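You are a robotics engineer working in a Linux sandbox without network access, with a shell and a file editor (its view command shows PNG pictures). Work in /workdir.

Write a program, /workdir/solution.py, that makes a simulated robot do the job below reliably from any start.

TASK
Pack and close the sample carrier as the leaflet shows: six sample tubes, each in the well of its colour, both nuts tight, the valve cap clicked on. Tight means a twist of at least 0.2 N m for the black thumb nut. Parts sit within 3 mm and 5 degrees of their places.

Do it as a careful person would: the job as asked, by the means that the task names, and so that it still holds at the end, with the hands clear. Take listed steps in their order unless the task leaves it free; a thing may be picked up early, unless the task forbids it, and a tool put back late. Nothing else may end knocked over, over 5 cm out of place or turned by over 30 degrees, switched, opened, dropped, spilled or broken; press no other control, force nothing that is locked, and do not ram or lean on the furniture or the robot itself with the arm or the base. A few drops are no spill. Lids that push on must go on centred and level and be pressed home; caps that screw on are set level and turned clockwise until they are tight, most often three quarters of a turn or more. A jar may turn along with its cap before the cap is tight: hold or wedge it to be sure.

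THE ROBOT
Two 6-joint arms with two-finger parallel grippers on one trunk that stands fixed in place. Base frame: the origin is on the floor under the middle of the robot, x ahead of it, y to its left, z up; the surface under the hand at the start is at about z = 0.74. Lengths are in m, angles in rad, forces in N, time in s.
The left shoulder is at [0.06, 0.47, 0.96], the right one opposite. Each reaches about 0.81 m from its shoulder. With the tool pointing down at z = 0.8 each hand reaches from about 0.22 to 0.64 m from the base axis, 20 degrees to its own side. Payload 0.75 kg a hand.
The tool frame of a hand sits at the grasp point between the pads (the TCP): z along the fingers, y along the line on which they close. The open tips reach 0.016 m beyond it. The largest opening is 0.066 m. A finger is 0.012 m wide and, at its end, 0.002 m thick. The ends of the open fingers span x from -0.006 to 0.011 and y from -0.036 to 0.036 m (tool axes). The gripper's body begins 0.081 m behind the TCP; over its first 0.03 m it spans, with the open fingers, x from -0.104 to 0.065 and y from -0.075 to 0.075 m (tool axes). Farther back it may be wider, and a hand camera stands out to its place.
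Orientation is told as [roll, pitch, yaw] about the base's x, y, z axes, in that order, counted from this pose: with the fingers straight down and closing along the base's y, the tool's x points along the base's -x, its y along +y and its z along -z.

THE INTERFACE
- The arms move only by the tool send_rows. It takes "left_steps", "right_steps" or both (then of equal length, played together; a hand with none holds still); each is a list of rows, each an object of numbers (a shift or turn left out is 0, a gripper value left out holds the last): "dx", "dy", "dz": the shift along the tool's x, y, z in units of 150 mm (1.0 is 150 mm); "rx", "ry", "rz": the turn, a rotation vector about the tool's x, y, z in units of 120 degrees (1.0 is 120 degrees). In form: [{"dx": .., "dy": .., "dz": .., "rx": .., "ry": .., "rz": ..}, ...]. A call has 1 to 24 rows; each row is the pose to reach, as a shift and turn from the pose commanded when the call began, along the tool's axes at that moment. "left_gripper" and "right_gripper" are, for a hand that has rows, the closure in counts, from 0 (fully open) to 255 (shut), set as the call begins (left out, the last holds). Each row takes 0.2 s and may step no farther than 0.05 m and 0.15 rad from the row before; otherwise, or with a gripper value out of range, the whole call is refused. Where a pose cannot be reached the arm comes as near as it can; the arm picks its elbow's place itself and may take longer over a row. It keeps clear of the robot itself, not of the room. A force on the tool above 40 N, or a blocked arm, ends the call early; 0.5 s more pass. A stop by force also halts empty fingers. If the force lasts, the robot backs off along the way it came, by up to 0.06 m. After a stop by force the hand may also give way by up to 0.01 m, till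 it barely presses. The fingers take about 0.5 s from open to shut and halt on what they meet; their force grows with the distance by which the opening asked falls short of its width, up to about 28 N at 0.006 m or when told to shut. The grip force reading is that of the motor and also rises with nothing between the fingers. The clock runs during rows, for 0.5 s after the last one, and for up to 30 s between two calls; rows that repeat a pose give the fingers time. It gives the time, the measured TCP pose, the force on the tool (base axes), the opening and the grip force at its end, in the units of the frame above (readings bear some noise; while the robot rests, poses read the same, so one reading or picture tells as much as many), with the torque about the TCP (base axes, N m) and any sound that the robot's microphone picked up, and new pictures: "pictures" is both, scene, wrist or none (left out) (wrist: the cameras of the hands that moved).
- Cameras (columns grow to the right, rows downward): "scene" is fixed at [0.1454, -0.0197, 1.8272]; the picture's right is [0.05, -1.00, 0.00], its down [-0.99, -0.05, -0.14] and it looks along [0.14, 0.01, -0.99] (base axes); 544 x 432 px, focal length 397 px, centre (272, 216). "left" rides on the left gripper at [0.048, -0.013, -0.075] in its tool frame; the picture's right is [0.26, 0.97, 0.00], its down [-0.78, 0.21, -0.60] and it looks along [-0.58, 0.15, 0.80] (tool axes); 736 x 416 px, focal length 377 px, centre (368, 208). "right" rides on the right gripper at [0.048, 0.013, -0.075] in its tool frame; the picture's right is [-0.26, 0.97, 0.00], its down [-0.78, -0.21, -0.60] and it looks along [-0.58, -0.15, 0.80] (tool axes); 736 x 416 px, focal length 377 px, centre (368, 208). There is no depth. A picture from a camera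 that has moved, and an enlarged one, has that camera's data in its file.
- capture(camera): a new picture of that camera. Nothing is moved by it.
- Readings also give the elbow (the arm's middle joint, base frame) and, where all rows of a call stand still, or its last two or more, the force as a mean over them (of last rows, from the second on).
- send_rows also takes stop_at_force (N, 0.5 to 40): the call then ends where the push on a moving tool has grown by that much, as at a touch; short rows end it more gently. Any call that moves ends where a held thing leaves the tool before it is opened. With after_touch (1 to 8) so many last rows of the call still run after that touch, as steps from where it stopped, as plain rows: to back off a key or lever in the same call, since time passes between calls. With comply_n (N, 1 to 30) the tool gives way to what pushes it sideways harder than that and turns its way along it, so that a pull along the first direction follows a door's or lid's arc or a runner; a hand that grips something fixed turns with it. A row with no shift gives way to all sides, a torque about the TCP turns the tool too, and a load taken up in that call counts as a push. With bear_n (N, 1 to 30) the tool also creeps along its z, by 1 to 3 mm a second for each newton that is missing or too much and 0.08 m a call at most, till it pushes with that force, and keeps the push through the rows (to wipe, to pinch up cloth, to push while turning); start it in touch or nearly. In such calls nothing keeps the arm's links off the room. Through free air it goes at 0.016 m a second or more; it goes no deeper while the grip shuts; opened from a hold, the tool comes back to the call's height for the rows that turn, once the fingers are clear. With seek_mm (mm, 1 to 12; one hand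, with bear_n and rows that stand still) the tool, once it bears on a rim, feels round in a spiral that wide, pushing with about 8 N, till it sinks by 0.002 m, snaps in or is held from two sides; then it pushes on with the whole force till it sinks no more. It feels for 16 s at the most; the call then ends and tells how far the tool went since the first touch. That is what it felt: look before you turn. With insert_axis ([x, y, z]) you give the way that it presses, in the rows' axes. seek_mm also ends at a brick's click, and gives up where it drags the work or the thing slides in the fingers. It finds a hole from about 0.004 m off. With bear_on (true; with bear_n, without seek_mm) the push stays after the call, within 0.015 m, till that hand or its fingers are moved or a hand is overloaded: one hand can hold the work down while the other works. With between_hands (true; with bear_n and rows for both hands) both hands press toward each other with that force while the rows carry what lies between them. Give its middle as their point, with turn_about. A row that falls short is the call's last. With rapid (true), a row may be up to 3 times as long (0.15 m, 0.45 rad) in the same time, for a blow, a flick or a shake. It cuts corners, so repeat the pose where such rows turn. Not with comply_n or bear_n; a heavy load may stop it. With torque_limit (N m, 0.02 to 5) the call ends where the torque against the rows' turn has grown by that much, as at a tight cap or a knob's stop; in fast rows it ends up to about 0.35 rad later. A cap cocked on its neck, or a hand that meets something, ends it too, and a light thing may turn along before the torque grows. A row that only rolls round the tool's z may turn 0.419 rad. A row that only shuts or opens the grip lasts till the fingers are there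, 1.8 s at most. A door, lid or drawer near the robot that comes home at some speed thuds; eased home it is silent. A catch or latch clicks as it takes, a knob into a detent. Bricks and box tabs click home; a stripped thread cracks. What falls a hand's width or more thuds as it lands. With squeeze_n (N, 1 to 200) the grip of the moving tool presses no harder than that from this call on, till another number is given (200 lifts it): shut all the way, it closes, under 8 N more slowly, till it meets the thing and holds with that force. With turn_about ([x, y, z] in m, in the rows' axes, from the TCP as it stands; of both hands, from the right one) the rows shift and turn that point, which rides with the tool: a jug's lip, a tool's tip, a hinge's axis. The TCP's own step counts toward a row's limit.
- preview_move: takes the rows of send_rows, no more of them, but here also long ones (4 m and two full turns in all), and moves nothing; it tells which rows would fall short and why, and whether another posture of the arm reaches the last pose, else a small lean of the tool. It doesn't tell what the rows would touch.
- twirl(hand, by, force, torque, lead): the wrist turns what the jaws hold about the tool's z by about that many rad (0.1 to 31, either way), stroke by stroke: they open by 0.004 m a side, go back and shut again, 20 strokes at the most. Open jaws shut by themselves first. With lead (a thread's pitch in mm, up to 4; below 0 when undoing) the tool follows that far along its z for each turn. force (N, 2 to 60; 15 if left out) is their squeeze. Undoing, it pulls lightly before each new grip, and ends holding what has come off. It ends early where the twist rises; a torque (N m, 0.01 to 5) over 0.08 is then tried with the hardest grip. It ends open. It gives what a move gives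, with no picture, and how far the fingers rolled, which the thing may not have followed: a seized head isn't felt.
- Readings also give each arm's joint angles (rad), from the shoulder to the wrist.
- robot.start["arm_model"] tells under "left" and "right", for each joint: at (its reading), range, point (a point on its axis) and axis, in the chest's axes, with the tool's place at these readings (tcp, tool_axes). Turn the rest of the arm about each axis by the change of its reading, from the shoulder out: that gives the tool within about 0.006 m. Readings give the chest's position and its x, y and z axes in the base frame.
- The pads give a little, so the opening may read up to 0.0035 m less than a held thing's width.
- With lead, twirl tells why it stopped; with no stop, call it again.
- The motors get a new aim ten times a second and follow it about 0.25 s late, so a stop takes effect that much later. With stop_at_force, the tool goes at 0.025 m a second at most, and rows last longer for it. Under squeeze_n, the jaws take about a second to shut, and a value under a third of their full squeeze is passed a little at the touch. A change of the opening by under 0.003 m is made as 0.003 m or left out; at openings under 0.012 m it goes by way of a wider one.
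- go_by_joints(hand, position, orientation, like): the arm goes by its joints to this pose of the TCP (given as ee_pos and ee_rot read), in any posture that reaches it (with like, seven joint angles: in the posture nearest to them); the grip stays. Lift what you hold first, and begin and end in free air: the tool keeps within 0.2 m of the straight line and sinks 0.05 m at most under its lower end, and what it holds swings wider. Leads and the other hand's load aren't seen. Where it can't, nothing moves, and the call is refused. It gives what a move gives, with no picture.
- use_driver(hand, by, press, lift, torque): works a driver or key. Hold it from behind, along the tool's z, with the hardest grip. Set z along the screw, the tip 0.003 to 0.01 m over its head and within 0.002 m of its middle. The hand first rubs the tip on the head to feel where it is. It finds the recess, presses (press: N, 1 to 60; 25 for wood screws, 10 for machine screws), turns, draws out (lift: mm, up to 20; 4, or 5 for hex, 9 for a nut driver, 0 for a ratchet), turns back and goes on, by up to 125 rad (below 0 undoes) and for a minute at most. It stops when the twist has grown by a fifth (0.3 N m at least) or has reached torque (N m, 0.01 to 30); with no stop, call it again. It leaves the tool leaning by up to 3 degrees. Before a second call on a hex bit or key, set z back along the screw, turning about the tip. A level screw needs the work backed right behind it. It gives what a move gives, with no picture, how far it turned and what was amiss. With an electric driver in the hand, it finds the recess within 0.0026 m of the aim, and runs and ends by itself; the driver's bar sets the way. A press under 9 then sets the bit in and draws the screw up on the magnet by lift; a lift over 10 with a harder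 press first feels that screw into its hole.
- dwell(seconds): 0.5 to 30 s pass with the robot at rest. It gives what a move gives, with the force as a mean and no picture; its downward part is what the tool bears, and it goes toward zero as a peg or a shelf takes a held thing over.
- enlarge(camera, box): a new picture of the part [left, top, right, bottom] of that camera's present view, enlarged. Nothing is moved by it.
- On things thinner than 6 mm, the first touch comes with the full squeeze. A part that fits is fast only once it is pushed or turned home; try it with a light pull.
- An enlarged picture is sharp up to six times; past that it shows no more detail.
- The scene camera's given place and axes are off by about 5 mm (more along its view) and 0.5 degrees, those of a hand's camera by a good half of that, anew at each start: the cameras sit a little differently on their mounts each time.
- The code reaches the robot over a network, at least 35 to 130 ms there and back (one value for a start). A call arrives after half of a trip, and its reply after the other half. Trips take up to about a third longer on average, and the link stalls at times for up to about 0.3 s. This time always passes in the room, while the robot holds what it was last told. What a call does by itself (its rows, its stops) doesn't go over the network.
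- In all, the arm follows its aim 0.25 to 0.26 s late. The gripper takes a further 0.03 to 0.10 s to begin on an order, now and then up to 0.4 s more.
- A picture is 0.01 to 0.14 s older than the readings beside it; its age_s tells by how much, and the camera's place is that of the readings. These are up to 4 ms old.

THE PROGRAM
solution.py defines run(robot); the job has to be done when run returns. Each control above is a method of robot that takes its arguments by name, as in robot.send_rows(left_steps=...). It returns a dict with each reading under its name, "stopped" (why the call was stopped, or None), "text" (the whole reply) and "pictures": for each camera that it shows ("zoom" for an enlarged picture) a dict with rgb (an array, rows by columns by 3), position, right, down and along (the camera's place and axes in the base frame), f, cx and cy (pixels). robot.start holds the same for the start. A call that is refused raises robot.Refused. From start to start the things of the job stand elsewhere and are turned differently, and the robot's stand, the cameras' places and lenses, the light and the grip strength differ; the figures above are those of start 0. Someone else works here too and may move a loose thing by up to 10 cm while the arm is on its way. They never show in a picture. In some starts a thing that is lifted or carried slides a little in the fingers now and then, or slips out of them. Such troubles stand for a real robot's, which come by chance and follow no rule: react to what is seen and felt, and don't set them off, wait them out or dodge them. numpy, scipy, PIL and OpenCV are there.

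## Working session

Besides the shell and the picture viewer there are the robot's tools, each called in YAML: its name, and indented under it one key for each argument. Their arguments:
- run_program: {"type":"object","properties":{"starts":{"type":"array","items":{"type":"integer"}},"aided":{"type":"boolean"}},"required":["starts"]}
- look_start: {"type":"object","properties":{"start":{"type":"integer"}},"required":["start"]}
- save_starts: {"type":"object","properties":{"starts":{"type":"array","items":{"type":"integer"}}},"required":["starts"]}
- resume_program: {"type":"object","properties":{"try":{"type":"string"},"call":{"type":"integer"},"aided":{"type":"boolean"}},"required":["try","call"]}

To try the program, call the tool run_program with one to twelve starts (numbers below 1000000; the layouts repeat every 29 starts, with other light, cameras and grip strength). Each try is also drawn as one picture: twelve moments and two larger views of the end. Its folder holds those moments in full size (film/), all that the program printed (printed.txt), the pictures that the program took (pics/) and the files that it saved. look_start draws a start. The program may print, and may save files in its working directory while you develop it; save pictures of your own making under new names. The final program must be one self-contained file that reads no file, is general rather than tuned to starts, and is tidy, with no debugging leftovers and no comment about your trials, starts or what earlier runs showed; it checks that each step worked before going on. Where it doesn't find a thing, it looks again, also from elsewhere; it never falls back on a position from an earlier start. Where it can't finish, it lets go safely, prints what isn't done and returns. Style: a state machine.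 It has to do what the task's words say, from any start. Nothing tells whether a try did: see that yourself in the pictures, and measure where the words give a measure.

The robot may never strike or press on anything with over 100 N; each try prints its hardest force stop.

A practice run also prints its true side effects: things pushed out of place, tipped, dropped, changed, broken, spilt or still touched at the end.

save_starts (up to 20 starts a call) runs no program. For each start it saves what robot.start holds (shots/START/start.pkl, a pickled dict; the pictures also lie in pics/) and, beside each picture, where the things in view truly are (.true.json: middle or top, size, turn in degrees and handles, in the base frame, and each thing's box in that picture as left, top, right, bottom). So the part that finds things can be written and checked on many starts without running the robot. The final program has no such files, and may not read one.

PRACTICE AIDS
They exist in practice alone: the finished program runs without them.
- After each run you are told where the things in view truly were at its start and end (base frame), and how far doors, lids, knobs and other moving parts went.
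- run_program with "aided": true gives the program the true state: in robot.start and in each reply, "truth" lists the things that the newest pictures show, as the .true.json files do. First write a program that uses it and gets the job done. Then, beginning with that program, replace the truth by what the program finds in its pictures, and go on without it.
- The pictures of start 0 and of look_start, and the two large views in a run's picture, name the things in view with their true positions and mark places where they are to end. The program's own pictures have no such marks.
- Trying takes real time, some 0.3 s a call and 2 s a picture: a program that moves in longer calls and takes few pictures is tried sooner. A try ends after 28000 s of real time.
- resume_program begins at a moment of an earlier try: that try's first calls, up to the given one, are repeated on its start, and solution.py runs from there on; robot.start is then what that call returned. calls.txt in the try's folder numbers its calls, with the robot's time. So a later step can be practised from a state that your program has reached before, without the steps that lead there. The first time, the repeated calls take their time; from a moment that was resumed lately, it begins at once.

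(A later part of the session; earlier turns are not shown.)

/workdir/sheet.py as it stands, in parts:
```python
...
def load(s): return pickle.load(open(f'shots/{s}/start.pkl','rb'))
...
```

```bash
cd /workdir; ls -la . exp src v runs | head -150; cat exp/lib0.py
```

```text
.:
total 148
drwxr-xr-x  9 agent agent  4096 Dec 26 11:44 .
drwxr-xr-x 22 root  root   4096 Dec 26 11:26 ..
drwxr-xr-x  2 agent agent  4096 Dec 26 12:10 exp
-rw-r--r--  1 agent agent  1540 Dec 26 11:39 lay.py
-rw-r--r--  1 agent agent   472 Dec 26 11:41 mont.py
drwxr-xr-x  2 agent agent  4096 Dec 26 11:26 pics
-rw-r--r--  1 agent agent   799 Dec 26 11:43 reach.py
drwxr-xr-x 11 agent agent  4096 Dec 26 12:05 runs
-rw-r--r--  1 agent agent   613 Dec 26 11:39 sheet.py
drwxr-xr-x 36 agent agent  4096 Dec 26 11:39 shots
-rw-r--r--  1 agent agent  6562 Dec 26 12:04 solution.py
drwxr-xr-x  2 agent agent  4096 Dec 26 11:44 src
drwxr-xr-x  3 agent agent  4096 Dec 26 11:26 start0
-rw-r--r--  1 agent agent 88365 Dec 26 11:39 truth.json
drwxr-xr-x  2 agent agent  4096 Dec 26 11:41 v

exp:
total 632
drwxr-xr-x 2 agent agent   4096 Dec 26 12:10 .
drwxr-xr-x 9 agent agent   4096 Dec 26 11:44 ..
-rw-r--r-- 1 agent agent   1128 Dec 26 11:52 a2.py
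-rw-r--r-- 1 agent agent   2310 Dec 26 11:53 a3.py
-rw-r--r-- 1 agent agent   2055 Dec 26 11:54 a4.py
-rw-r--r-- 1 agent agent   1694 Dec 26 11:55 a5.py
-rw-r--r-- 1 agent agent   2075 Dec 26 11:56 a6.py
-rw-r--r-- 1 agent agent   2047 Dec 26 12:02 a7.py
-rw-r--r-- 1 agent agent    573 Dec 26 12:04 a8.py
-rw-r--r-- 1 agent agent    552 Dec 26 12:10 a9.py
-rw-r--r-- 1 agent agent   1361 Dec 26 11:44 e1.py
-rw-r--r-- 1 agent agent   1826 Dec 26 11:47 e2.py
-rw-r--r-- 1 agent agent   1766 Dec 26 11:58 e3.py
-rw-r--r-- 1 agent agent   1987 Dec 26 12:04 e4.py
-rw-r--r-- 1 agent agent   4575 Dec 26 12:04 lib0.py
-rw-r--r-- 1 agent agent    922 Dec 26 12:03 plot.py
-rw-r--r-- 1 agent agent 570805 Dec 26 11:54 pnp.pkl
-rw-r--r-- 1 agent agent   3908 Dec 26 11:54 vis0.py

runs:
total 44
drwxr-xr-x 11 agent agent 4096 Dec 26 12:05 .
drwxr-xr-x  9 agent agent 4096 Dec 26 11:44 ..
drwxr-xr-x  3 agent agent 4096 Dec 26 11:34 002_start1
drwxr-xr-x  4 agent agent 4096 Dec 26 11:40 004_start2
drwxr-xr-x  4 agent agent 4096 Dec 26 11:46 005_start2
drwxr-xr-x  4 agent agent 4096 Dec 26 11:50 006_start0
drwxr-xr-x  4 agent agent 4096 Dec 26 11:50 006_start1
drwxr-xr-x  4 agent agent 4096 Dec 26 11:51 006_start8
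drwxr-xr-x  4 agent agent 4096 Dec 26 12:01 007_start0
drwxr-xr-x  4 agent agent 4096 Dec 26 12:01 007_start1
drwxr-xr-x  4 agent agent 4096 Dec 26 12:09 008_start3

src:
total 8
drwxr-xr-x 2 agent agent 4096 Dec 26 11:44 .
drwxr-xr-x 9 agent agent 4096 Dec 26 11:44 ..

v:
total 11592
drwxr-xr-x 2 agent agent    4096 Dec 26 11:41 .
drwxr-xr-x 9 agent agent    4096 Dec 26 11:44 ..
-rw-r--r-- 1 agent agent   79849 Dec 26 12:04 a.png
-rw-r--r-- 1 agent agent   57485 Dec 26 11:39 lay.png
-rw-r--r-- 1 agent agent 4096242 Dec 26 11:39 sheet0.png
-rw-r--r-- 1 agent agent 4132053 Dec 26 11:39 sheet1.png
-rw-r--r-- 1 agent agent 3482778 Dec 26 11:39 sheet2.png
import numpy as np, pickle, time
from scipy.spatial.transform import Rotation as Rot
R0=np.diag([-1.,1,-1])
SH={'left':np.array([.06,.47,.96]),'right':np.array([.06,-.47,.96])}
def Rz(a): return Rot.from_rotvec([0,0,a]).as_matrix()
def Ry(a): return Rot.from_rotvec([0,a,0]).as_matrix()
def Rx(a): return Rot.from_rotvec([a,0,0]).as_matrix()
def pose(r,h): return np.array(r[h+'_ee_pos']),Rot.from_euler('xyz',r[h+'_ee_rot']).as_matrix()@R0
def tool(az,lean=0,roll=0): return Rz(az)@Ry(-lean)@R0@Rz(roll)
def radial(h,p): d=np.array(p[:2])-SH[h][:2]; return np.arctan2(d[1],d[0])
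LOG=[]
class Bot:
    def __init__(s,robot):
        s.r=robot; s.last=robot.start; s.cmd={}; s.t0=time.time()
        LOG.append(dict(tag='start',rep=robot.start))
    def log(s,tag,rep,**k):
        if 'time_s' in rep and 'left_ee_pos' in rep: s.last=rep
        LOG.append(dict(tag=tag,rep=rep,cmd=dict(s.cmd),**k))
        return rep
    def joints(s,h,p,R,tag='joints'):
        rep=s.r.go_by_joints(hand=h,position=list(map(float,p)),orientation=list(map(float,Rot.from_matrix(R@R0).as_euler('xyz'))))
        s.cmd[h]=(np.array(p,float),R); return s.log(tag,rep,h=h)
    def move(s,h,p,R=None,step=.03,astep=.12,hold=0,tag='move',grip=None,**k):
        p0,Ra=s.cmd[h]; R=Ra if R is None else R; p=np.array(p,float)
        d=Ra.T@(p-p0); w=Rot.from_matrix(Ra.T@R).as_rotvec()
        n=max(1,int(np.ceil(max(np.linalg.norm(d)/step,np.linalg.norm(w)/astep))))
        n=min(n,24-hold)
        rows=[dict(zip(['dx','dy','dz','rx','ry','rz'],map(float,list(d*min(1,i/n)/.15)+list(w*min(1,i/n)/np.radians(120))))) for i in range(1,n+1+hold)]
        if grip is not None: k[h+'_gripper']=grip
        rep=s.r.send_rows(**{h+'_steps':rows},**k)
        s.cmd[h]=(p,R); s.log(tag,rep,h=h)
        if rep['stopped']: print('STOP',rep['stopped'])
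        return rep
    def err(s,h):
        p,R=pose(s.last,h); c,C=s.cmd[h]
        return np.round((p-c)*1000,1),np.round(np.degrees(Rot.from_matrix(R@C.T).as_rotvec()),2)
    def zoom(s,cam,box,tag='zoom'): return s.log(tag,s.r.enlarge(camera=cam,box=[int(b) for b in box]),cam=cam,at=s.last)
    def cap(s,cam,tag='cap'): return s.log(tag,s.r.capture(camera=cam),cam=cam,at=s.last)
    def save(s): pickle.dump(LOG,open('log.pkl','wb')); print('real',time.time()-s.t0)
def truth(robot,name): return [t for t in robot.start['truth'] if t['name']==name]
def proj(pic,P):
    d=np.array(P)-pic['position']; z=d@pic['along']
    return np.array([pic['cx']+pic['f']*(d@pic['right'])/z,pic['cy']+pic['f']*(d@pic['down'])/z])
UP=np.hypot(.3,.05955); OFF=np.arctan2(.05955,.3); FORE=.3; HAND=.1997
SG={'right':np.ones(6),'left':np.array([-1,1,1,-1,1,-1.])}
LIM=np.array([[-3.054,3.054],[-1.815,1.2217],[.035,3.106],[-3.054,3.054],[-1.83,2.199],[-3.054,3.054]])
def fk(h,q):
    A=Rz(q[0])@Ry(q[1]); B=A@Ry(q[2]); R=B@Rz(q[3])@Ry(q[4])@Rz(q[5])
    return SH[h]+A@[.05955,0,.3]+B[:,2]*FORE+R[:,2]*HAND,R
def ik(h,p,R):
    w=p-R[:,2]*HAND-SH[h]; d=np.linalg.norm(w); r=np.hypot(w[0],w[1])
    c=(d*d-UP**2-FORE**2)/(2*UP*FORE)
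    if c>1: return None
    e=np.arccos(c); a=np.arctan2(r,w[2])-np.arctan2(FORE*np.sin(e),UP+FORE*c)
    q=[np.arctan2(w[1],w[0]),a-OFF,e+OFF]
    M=(Rz(q[0])@Ry(q[1]+q[2])).T@R
    return np.array(q+[np.arctan2(M[1,2],M[0,2]),np.arccos(np.clip(M[2,2],-1,1)),np.arctan2(M[2,1],-M[2,0])])
def ok(h,p,R):
    q=ik(h,p,R)
    return q is not None and (q>LIM[:,0]+.05).all() and (q<LIM[:,1]-.05).all() and q[2]>.5 and abs(q[3])<1.4 and q[4]>.25
def qread(r,h): return np.array(r[h+'_joint angles'])[[0,1,3,4,5,6]]*SG[h]
CAM={'left':(np.array([.048,-.013,-.075]),np.array([-.58,.15,.8])),'right':(np.array([.048,.013,-.075]),np.array([-.58,-.15,.8]))}
def grav(q):
    A=Rz(q[0])@Ry(q[1]); B=A@Ry(q[2]); C=B@Rz(q[3]); R=C@Ry(q[4])@Rz(q[5])
    e=A@[.05955,0,.3]; w=e+B[:,2]*FORE
    pts=[(e*.7,.8,1),(e+B[:,2]*.14,.55,2),(w,.15,2),(w+R[:,2]*.09+R[:,0]*-.015,.75,5)]
    ax=[(np.zeros(3),[0,0,1]),(np.zeros(3),A[:,1]),(e,A[:,1]),(w,B[:,2]),(w,C[:,1]),(w,R[:,2])]
    return np.array([sum(np.cross(p-o,[0,0,-9.81*m])@a for p,m,l in pts if l>=j) for j,(o,a) in enumerate(ax)])
def jac(h,q):
    p=fk(h,q)[0]; return np.array([(fk(h,q+e*1e-6)[0]-p)/1e-6 for e in np.eye(6)]).T
def qest(r,h):
    q=qread(r,h); J=jac(h,q); return q+np.linalg.solve(J.T@J/.00012**2+np.eye(6)/.0006**2,J.T@(np.array(r[h+'_ee_pos'])-fk(h,q)[0])/.00012**2)
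def rows_for(c,poses):
    p0,Ra=c
    return [dict(zip(['dx','dy','dz','rx','ry','rz'],map(float,list(Ra.T@(p-p0)/.15)+list(Rot.from_matrix(Ra.T@R).as_rotvec()/np.radians(120))))) for p,R in poses]
```

```bash
cd /workdir; cat exp/vis0.py; cat exp/e4.py; cat mont.py; cat exp/plot.py
```

```text
import sys; sys.path.insert(0,'/workdir/exp')
from lib0 import *
import cv2
from scipy.optimize import least_squares
from PIL import Image
class View:
    def __init__(s,pic):
        s.rgb=pic['rgb'].astype(np.float32); R=np.stack([pic['right'],pic['down'],pic['along']],1)
        s.R=Rot.from_matrix(R).as_matrix(); s.p=np.array(pic['position'],float); s.f=pic['f']; s.c=np.array([pic['cx'],pic['cy']])-.5
        s.h,s.w=s.rgb.shape[:2]
    def cam(s,P): return (P-s.p)@s.R
    def px(s,C): return s.c+s.f*C[...,:2]/C[...,2:]
    def proj(s,P): return s.px(s.cam(np.asarray(P)))
    def ray(s,uv): uv=np.asarray(uv,float); return np.concatenate([(uv-s.c)/s.f,np.ones(uv.shape[:-1]+(1,))],-1)@s.R.T
    def at(s,uv,z): d=s.ray(uv); return s.p+d*((z-s.p[2])/d[...,2:])
def circ(c,r,n=48):
    a=np.arange(n)*2*np.pi/n; e=np.stack([np.cos(a),np.sin(a),0*a],1); return np.array(c)+r*e,np.stack([-np.sin(a),np.cos(a),0*a],1)
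def samp(img,uv): return cv2.remap(img,uv[...,0].astype(np.float32),uv[...,1].astype(np.float32),cv2.INTER_LINEAR,borderMode=cv2.BORDER_REPLICATE)
def draw(v,sets,scale=1):
    im=cv2.resize(v.rgb.astype(np.uint8),None,fx=scale,fy=scale,interpolation=cv2.INTER_CUBIC)
    for uv,c in sets:
        for u in uv:
            if np.isfinite(u).all() and abs(u).max()<5000: cv2.circle(im,(int(round(((u[0]+.5)*scale-.5)*16)),int(round(((u[1]+.5)*scale-.5)*16))),14,c,-1,cv2.LINE_AA,4)
    return im
RW=.035;RR=.01604;ZB=.772
def rings(rw=RW,rr=RR):
    o=[circ([rw*np.cos(np.radians(30+60*k)),rw*np.sin(np.radians(30+60*k)),0],rr) for k in range(6)]
    return np.vstack([a for a,b in o]),np.vstack([b for a,b in o])
def fit_base(v,B,yaw,rr=RR):
    P,T=rings(rr=rr); Rb=Rz(yaw); t=v.cam(B); R=v.R.T@Rb
    val=v.rgb.max(2); w=.0019*v.f/t[2]
    rid=cv2.GaussianBlur(val,(0,0),max(.6,w/3))-cv2.GaussianBlur(val,(0,0),w*1.2); rid=cv2.GaussianBlur(np.clip(rid,0,40),(0,0),w*.7)
    best=(-1,)
    for da in np.radians([-4,-2,0,2,4]):
      for sc in [.94,.97,1,1.03,1.06]:
        Rc=R@Rz(da); uv=v.px(P@Rc.T+t*sc); lo=np.floor(uv.min(0)).astype(int); K=np.zeros((np.ceil(uv.max(0)).astype(int)-lo+2)[::-1],np.float32)
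        ij=np.round(uv-lo).astype(int); K[ij[:,1],ij[:,0]]=1
        m=int(v.f*.16); pad=cv2.warpAffine(rid,np.float32([[1,0,m-lo[0]],[0,1,m-lo[1]]]),(K.shape[1]+2*m,K.shape[0]+2*m))
        S=cv2.matchTemplate(pad,K,cv2.TM_CCORR)/K.sum(); _,mx,_,loc=cv2.minMaxLoc(S)
        if mx>best[0]: best=(mx,Rc,t*sc,np.array(loc)-m)
    _,R,t,sh=best
    a=t/np.linalg.norm(t); b=np.append((v.px(t)+sh-v.c)/v.f,1); b/=np.linalg.norm(b); Q=Rot.from_rotvec(np.cross(a,b)).as_matrix(); R=Q@R; t=Q@t
    g=cv2.GaussianBlur(val,(0,0),.7)
    for L in [2.5,1.5,1,.7,.5]:
        C=P@R.T+t; uv=v.px(C); d=v.px(C+T@R.T*1e-4)-uv; d/=np.linalg.norm(d,axis=1)[:,None]; n=np.stack([d[:,1],-d[:,0]],1)
        N=np.cross(T,[0,0,1]); hw=np.abs(((v.px(C+N@R.T*.00095)-uv)*n).sum(1))[:,None]
        s=np.linspace(-L*w,L*w,41)[None]
        pr=lambda o:samp(g,uv[:,None]+n[:,None]*(s+o)[...,None])
        e=np.minimum(pr(hw-1)-pr(hw+1),100)+np.minimum(pr(-hw+1)-pr(-hw-1),100)+0*pr(0)
        e=np.sqrt(np.maximum(pr(hw-1)-pr(hw+1),0)*np.maximum(pr(-hw+1)-pr(-hw-1),0))
        k=np.clip(e.argmax(1),1,39); i=np.arange(len(k)); y0,y1,y2=e[i,k-1],e[i,k],e[i,k+1]
        off=s[0,k]+np.clip((y0-y2)/(2*(y0-2*y1+y2)-1e-6),-1,1)*(s[0,1]-s[0,0])
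        good=(y1>12)&(uv>3).all(1)&(uv<[v.w-4,v.h-4]).all(1); tg=uv+n*off[:,None]
        if good.sum()<20: return None
        def res(x): return ((v.px(P[good]@(Rot.from_rotvec(x[:3]).as_matrix()@R).T+t+x[3:]*.1)-tg[good])*n[good]).sum(1)
        r=least_squares(res,np.zeros(6),loss='cauchy',f_scale=max(.3,L*w/6)); R=Rot.from_rotvec(r.x[:3]).as_matrix()@R; t=t+r.x[3:]*.1
    inl=abs(r.fun)<1
    sign=np.sign(((v.px(C+N@R.T*.001)-uv)*n).sum(1))[good]
    return R,t,inl.sum(),r.fun[inl].std(),-(r.fun*sign/hw[good,0]*.95)[inl].mean(),v.px(P@R.T+t)
def run(robot):
    b=Bot(robot); rng=np.random.default_rng(2); rec=[]
    centres=[(.3,.0,.93,0),(.5,.0,.92,0),(.58,0,.9,0),(.66,0,.9,.5)]
    u={}
    for h in SH:
        p=SH[h]+[.3,0,0]; b.joints(h,p,tool(0)); u[h]=ik(h,p,tool(0))
    def send(Q,tag,goal):
        r=robot.send_rows(**{h+'_steps':rows_for(b.cmd[h],[fk(h,x) for x in Q[h]]) for h in SH})
        for h in SH: b.cmd[h]=fk(h,Q[h][-1]); u[h]=Q[h][-1]
        if r['stopped']: print(r['stopped'])
        b.last=r; rec.append((tag,Q,{k:v for k,v in r.items() if k not in('pictures','truth')},goal))
    def plan(h,p,R,n,neutral):
        q0=qest(b.last,h); q1=ik(h,p,R); g=grav(q1); sag=g*np.array([0,2.9,2.8,10,10,0])/1000
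        w=np.array([5,2.6+1.55*abs(g[1]),11,3,3,6])/1000; d=np.clip((q1-q0)/.0005,-1,1)
        e0=q0-grav(q0)*np.array([0,2.9,2.8,10,10,0])/1000+w*d; e1=q1-sag+w*d
        U=[u[h]+(e0-u[h])*i/3 for i in(1,2,3)]+[e0+(e1-e0)*i/n for i in range(1,n+1)]+[e1]*2
        if neutral: U+=[e1-w*d*i/2 for i in(1,2)]
        return U,q1
    for d,_,z,lean in centres:
        c={}
        for h in SH:
            az=(-.55 if h=='left' else .55) if d>.4 else 0
            c[h]=(SH[h]*[1,1,0]+[d*np.cos(az),d*np.sin(az),z+.03*(h=='left')],tool(az,lean,rng.uniform(-.5,.5)))
        send({h:[u[h]+(ik(h,*c[h])-u[h])*i/16 for i in range(1,17)] for h in SH},'far',None)
        for k in range(18):
            Q={};goal={}; big=k%3==0
            for h in SH:
                if big: c[h]=(c[h][0]+[0,0,.015*(1 if k%6 else -1)]+rng.normal(0,.002,3),Rot.from_rotvec(rng.normal(0,.01,3)).as_matrix()@c[h][1])
                elif k%3==2: c[h]=(c[h][0]+rng.normal(0,.001,3),c[h][1])
                Q[h],goal[h]=plan(h,*c[h],7 if big else 2,k<12)
            send(Q,'big' if big else 'same' if k%3==1 else 'small',goal)
            print(d,rec[-1][0],k<12,*[np.round((pose(b.last,h)[0]-c[h][0])*1000,1) for h in SH],np.round((qest(b.last,'left')-goal['left'])*1000,1))
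    pickle.dump(rec,open('rec.pkl','wb'))
import sys,numpy as np
from PIL import Image,ImageDraw
out=sys.argv[1];n=int(sys.argv[2]);fs=sys.argv[3:]
ims=[Image.open(f).convert('RGB') for f in fs]
w=max(i.width for i in ims);h=max(i.height for i in ims)
M=Image.new('RGB',(w*n,h*((len(ims)+n-1)//n)))
for k,i in enumerate(ims):
    ImageDraw.Draw(i).text((3,3),fs[k].split('/')[-1],fill='yellow')
    M.paste(i,((k%n)*w,(k//n)*h))
if M.width>2200: M=M.resize((2200,M.height*2200//M.width),Image.LANCZOS)
M.save(out)
import numpy as np,cv2
from PIL import Image
def panel(series,w=900,h=230,title='',lines=True):
    im=np.full((h,w,3),255,np.uint8); X=np.concatenate([s[0] for s in series]);Y=np.concatenate([s[1] for s in series])
    f=lambda x,y:(int(40+(x-X.min())/(np.ptp(X)+1e-9)*(w-50)),int(h-15-(y-Y.min())/(np.ptp(Y)+1e-9)*(h-30)))
    cv2.line(im,f(X.min(),0),f(X.max(),0),(200,200,200)); cv2.line(im,f(0,Y.min()),f(0,Y.max()),(200,200,200))
    for (x,y),c in zip(series,[(0,0,255),(255,0,0),(0,150,0),(0,0,0),(200,120,0),(160,0,160)]):
        P=[f(a,b) for a,b in zip(x,y)]
        for p in P: cv2.circle(im,p,2,c,-1)
        if lines: cv2.polylines(im,[np.array(P)],False,c)
    cv2.putText(im,f'{title} x[{X.min():.1f},{X.max():.1f}] y[{Y.min():.1f},{Y.max():.1f}]',(45,12),0,.4,(0,0,0)); return im
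def save(ps,n,f='/workdir/v/a.png'): Image.fromarray(np.vstack([np.hstack(ps[i:i+n]) for i in range(0,len(ps),n)])).save(f)
```

View /workdir/start0/pics/000_scene.png

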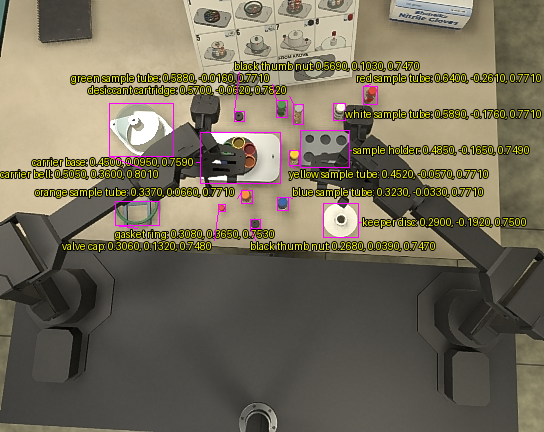

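```bash
cd /workdir; ls runs/*/pics | head -220 | tr '\n' ' '; python3 -c "
import json
t=json.load(open('truth.json'))
for x in t['0']: print(x)
"; cat lay.py
```

```text
runs/002_start1/pics: 000_left.json 000_left.png 000_right.json 000_right.png 000_scene.json 000_scene.png  runs/004_start2/pics: 000_left.json 000_left.png 000_right.json 000_right.png 000_scene.json 000_scene.png 001_zoom.json 001_zoom.png 002_zoom.json 002_zoom.png 003_zoom.json 003_zoom.png 004_zoom.json 004_zoom.png 005_zoom.json 005_zoom.png 006_zoom.json 006_zoom.png 007_zoom.json 007_zoom.png 008_zoom.json 008_zoom.png  runs/005_start2/pics: 000_left.json 000_left.png 000_right.json 000_right.png 000_scene.json 000_scene.png 002_left.json 002_left.png 064_left.json 064_left.png 066_left.json 066_left.png 068_left.json 068_left.png 070_left.json 070_left.png 072_zoom.json 072_zoom.png 074_left.json 074_left.png 075_left.json 075_left.png 076_left.json 076_left.png 078_left.json 078_left.png 079_left.json 079_left.png 081_left.json 081_left.png 082_left.json 082_left.png 083_left.json 083_left.png 085_left.json 085_left.png 086_left.json 086_left.png 087_left.json 087_left.png  runs/006_start0/pics: 000_left.json 000_left.png 000_right.json 000_right.png 000_scene.json 000_scene.png 003_zoom.json 003_zoom.png 004_zoom.json 004_zoom.png 005_zoom.json 005_zoom.png 006_zoom.json 006_zoom.png 009_zoom.json 009_zoom.png 011_zoom.json 011_zoom.png 013_zoom.json 013_zoom.png 016_zoom.json 016_zoom.png 018_zoom.json 018_zoom.png 020_zoom.json 020_zoom.png 023_zoom.json 023_zoom.png 025_zoom.json 025_zoom.png 028_zoom.json 028_zoom.png 030_zoom.json 030_zoom.png 032_zoom.json 032_zoom.png 034_zoom.json 034_zoom.png 037_zoom.json 037_zoom.png 039_zoom.json 039_zoom.png 041_zoom.json 041_zoom.png 044_zoom.json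 044_zoom.png 046_zoom.json 046_zoom.png 048_zoom.json 048_zoom.png 051_zoom.json 051_zoom.png 053_zoom.json 053_zoom.png 055_zoom.json 055_zoom.png 058_zoom.json 058_zoom.png 060_zoom.json 060_zoom.png 062_zoom.json 062_zoom.png 065_zoom.json 065_zoom.png 067_zoom.json 067_zoom.png 071_zoom.json 071_zoom.png 073_zoom.json 073_zoom.png 075_zoom.json 075_zoom.png 077_zoom.json 077_zoom.png 080_zoom.json 080_zoom.png 082_zoom.json 082_zoom.png 084_zoom.json 084_zoom.png 086_zoom.json 086_zoom.png 089_zoom.json 089_zoom.png 091_zoom.json 091_zoom.png 093_zoom.json 093_zoom.png 095_zoom.json 095_zoom.png 098_zoom.json 098_zoom.png 100_zoom.json 100_zoom.png  runs/006_start1/pics: 000_left.json 000_left.png 000_right.json 000_right.png 000_scene.json 000_scene.png 003_zoom.json 003_zoom.png 004_zoom.json 004_zoom.png 005_zoom.json 005_zoom.png 006_zoom.json 006_zoom.png 009_zoom.json 009_zoom.png 011_zoom.json 011_zoom.png 013_zoom.json 013_zoom.png 016_zoom.json 016_zoom.png 018_zoom.json 018_zoom.png 020_zoom.json 020_zoom.png 023_zoom.json 023_zoom.png 025_zoom.json 025_zoom.png 028_zoom.json 028_zoom.png 030_zoom.json 030_zoom.png 032_zoom.json 032_zoom.png 034_zoom.json 034_zoom.png 037_zoom.json 037_zoom.png 039_zoom.json 039_zoom.png 041_zoom.json 041_zoom.png 044_zoom.json 044_zoom.png 046_zoom.json 046_zoom.png 048_zoom.json {'name': 'carrier base', 'centre': [0.45, 0.095, 0.759], 'size': [0.228, 0.136, 0.038], 'yaw': -89.0, 'tilt': 0, 'foot_top_z': [0.74, 0.778], 'box': [530, 0, 736, 115]}
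{'name': 'gasket ring', 'centre': [0.308, 0.365, 0.753], 'size': [0.12, 0.12, 0.006], 'yaw': -83.0, 'tilt': 0, 'foot_top_z': [0.75, 0.756]}
{'name': 'desiccant cartridge', 'centre': [0.57, -0.062, 0.782], 'size': [0.022, 0.022, 0.084], 'yaw': 62.0, 'tilt': 0, 'foot_top_z': [0.74, 0.824], 'box': [488, 192, 529, 253]}
{'name': 'keeper disc', 'centre': [0.29, -0.192, 0.75], 'size': [0.094, 0.094, 0.019], 'yaw': 50.0, 'tilt': 0, 'foot_top_z': [0.74, 0.759], 'box': [267, 0, 364, 34]}
{'name': 'carrier bell', 'centre': [0.505, 0.36, 0.801], 'size': [0.218, 0.128, 0.121], 'yaw': -104.0, 'tilt': 0, 'foot_top_z': [0.74, 0.861]}
{'name': 'red sample tube', 'centre': [0.64, -0.261, 0.771], 'size': [0.027, 0.027, 0.062], 'yaw': 172.0, 'tilt': 0, 'foot_top_z': [0.74, 0.802], 'box': [346, 263, 367, 309]}
{'name': 'yellow sample tube', 'centre': [0.452, -0.057, 0.771], 'size': [0.027, 0.027, 0.062], 'yaw': -57.0, 'tilt': 0, 'foot_top_z': [0.74, 0.802], 'box': [479, 99, 489, 131]}
{'name': 'green sample tube', 'centre': [0.588, -0.016, 0.771], 'size': [0.027, 0.027, 0.062], 'yaw': 6.0, 'tilt': 0, 'foot_top_z': [0.74, 0.802], 'box': [525, 203, 541, 232]}
{'name': 'blue sample tube', 'centre': [0.323, -0.033, 0.771], 'size': [0.027, 0.027, 0.062], 'yaw': 40.0, 'tilt': 0, 'foot_top_z': [0.74, 0.802]}
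{'name': 'white sample tube', 'centre': [0.589, -0.176, 0.771], 'size': [0.027, 0.027, 0.062], 'yaw': -116.0, 'tilt': 0, 'foot_top_z': [0.74, 0.802], 'box': [397, 222, 422, 270]}
{'name': 'orange sample tube', 'centre': [0.337, 0.066, 0.771], 'size': [0.027, 0.027, 0.062], 'yaw': -87.0, 'tilt': 0, 'foot_top_z': [0.74, 0.802]}
{'name': 'black thumb nut', 'centre': [0.268, 0.039, 0.747], 'size': [0.026, 0.025, 0.014], 'yaw': 22.0, 'tilt': 0, 'foot_top_z': [0.74, 0.754]}
{'name': 'black thumb nut', 'centre': [0.569, 0.103, 0.747], 'size': [0.026, 0.025, 0.014], 'yaw': 38.0, 'tilt': 0, 'foot_top_z': [0.74, 0.754]}
{'name': 'valve cap', 'centre': [0.306, 0.132, 0.748], 'size': [0.017, 0.017, 0.016], 'yaw': 32.0, 'tilt': 0, 'foot_top_z': [0.74, 0.756]}
{'name': 'purple sample tube', 'centre': [0.459, -0.231, 0.775], 'size': [0.027, 0.027, 0.062], 'yaw': -61.0, 'tilt': 0, 'foot_top_z': [0.744, 0.806], 'box': [318, 150, 347, 196]}
{'name': 'sample holder', 'centre': [0.485, -0.165, 0.749], 'size': [0.18, 0.1, 0.018], 'yaw': -90.0, 'tilt': 0, 'foot_top_z': [0.74, 0.758], 'box': [307, 98, 486, 219]}
import json,glob,numpy as np,collections
from PIL import Image, ImageDraw
T={}
for s in list(range(32))+[58,59]:
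    th={}
    for c in ['scene','left','right']:
        for t in json.load(open(f'shots/{s}/pics/000_{c}.true.json'))['things']:
            th[(t['name'],tuple(t['centre']))]=t
    T[s]=list(th.values())
json.dump(T,open('truth.json','w'))
d=collections.defaultdict(list)
for s in T:
    for t in T[s]: d[t['name']].append(t['centre']+[t['yaw']]+t['size'])
np.set_printoptions(precision=3,suppress=True,linewidth=200)
for k,v in d.items():
    v=np.array(v); print(k,len(v),v.min(0),v.max(0))
im=Image.new('RGB',(2000,1680),'white');D=ImageDraw.Draw(im)
col={'red':'red','yellow':'gold','green':'green','blue':'blue','white':'gray','orange':'orange','purple':'purple','black':'black','valve':'magenta','desiccant':'brown','keeper':'cyan','gasket':'darkgreen'}
for s in range(30):
    ox=(s%5)*400+200; oy=(s//5)*280+330
    def P(x,y): return (ox-y*380,oy-x*450*380/450)
    D.text((ox-190,oy-320),str(s),fill='black')
    D.rectangle([ox-200,oy-330,ox+199,oy-51],outline='gray')
    for t in T[s]:
        x,y,z=t['centre'];a=np.radians(t['yaw']);sx,sy,_=t['size']
        c=col.get(t['name'].split()[0],'black')
        if abs(sx-sy)<0.003:
            u,v=P(x,y);r=sx/2*380;D.ellipse([u-r,v-r,u+r,v+r],outline=c,fill=c if r<8 else None)
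        else:
            D.polygon([P(x+np.cos(a)*i*sx/2-np.sin(a)*j*sy/2,y+np.sin(a)*i*sx/2+np.cos(a)*j*sy/2) for i,j in[(1,1),(1,-1),(-1,-1),(-1,1)]],outline=c)
im.save('v/lay.png')
```

View /workdir/v/lay.png

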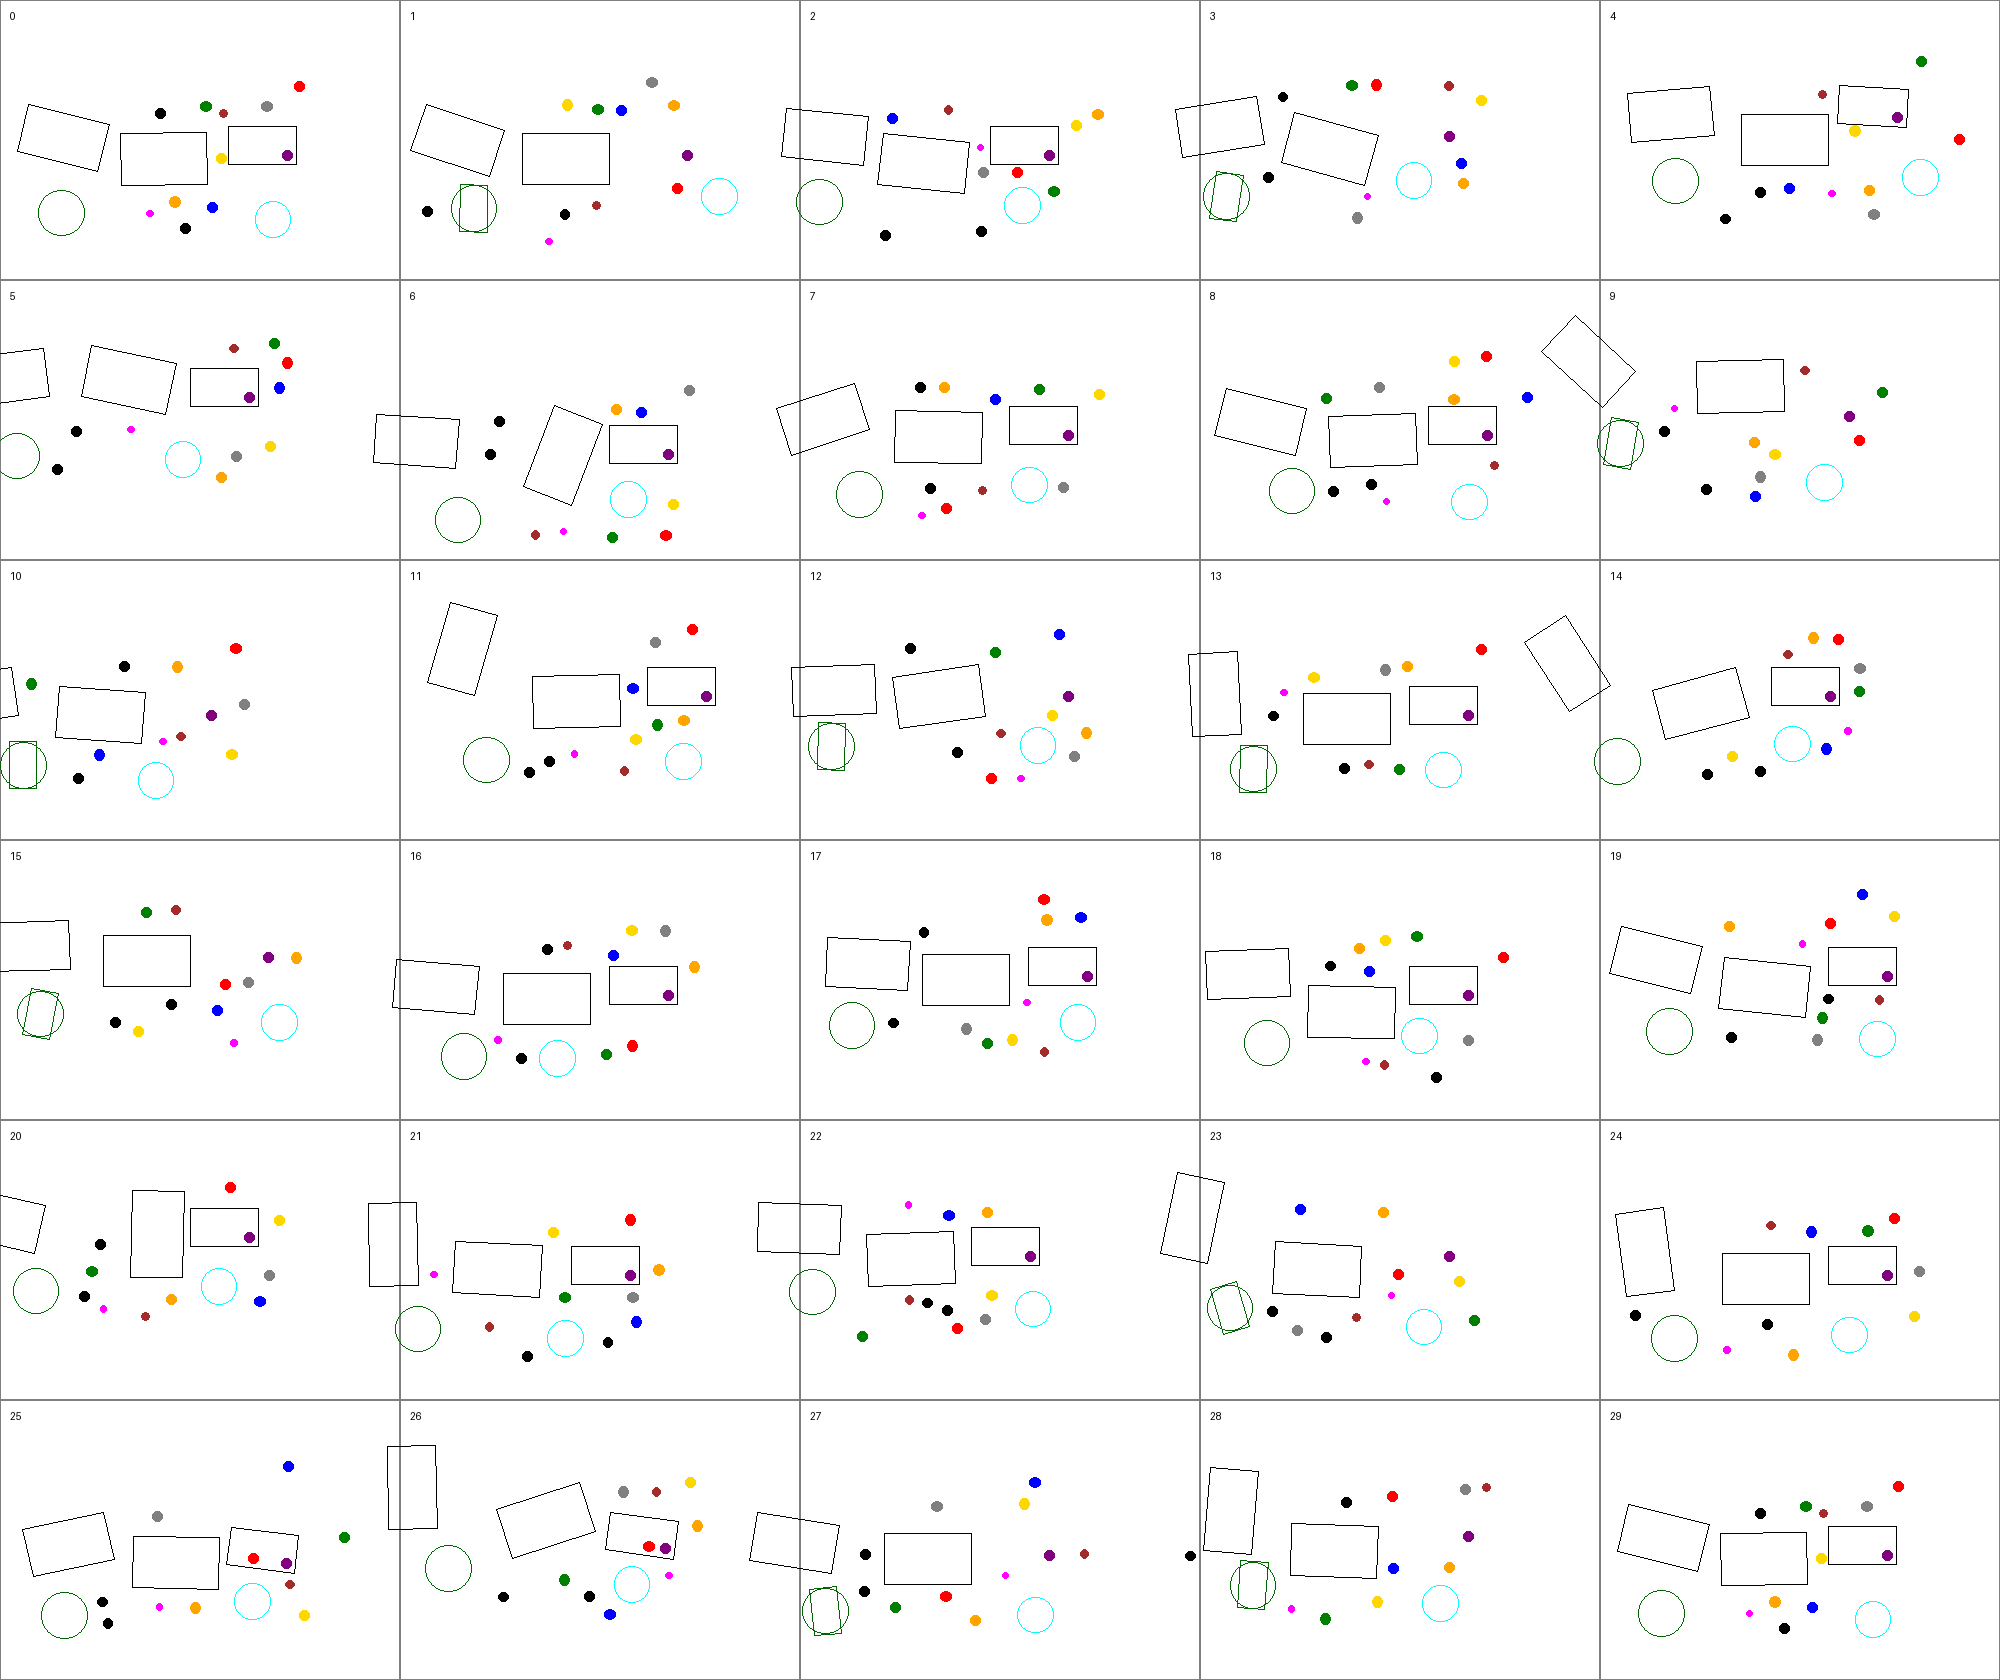

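```bash
cd /workdir; python3 mont.py v/a.png 4 runs/004_start2/pics/00[1-8]_zoom.png runs/006_start0/pics/00[3-6]_zoom.png; python3 mont.py v/b.png 3 runs/005_start2/pics/0{64,66,68,70}_left.png runs/005_start2/pics/072_zoom.png runs/005_start2/pics/0{74,76,78,81,83,85,87}_left.png
```

```text
(no output)
```

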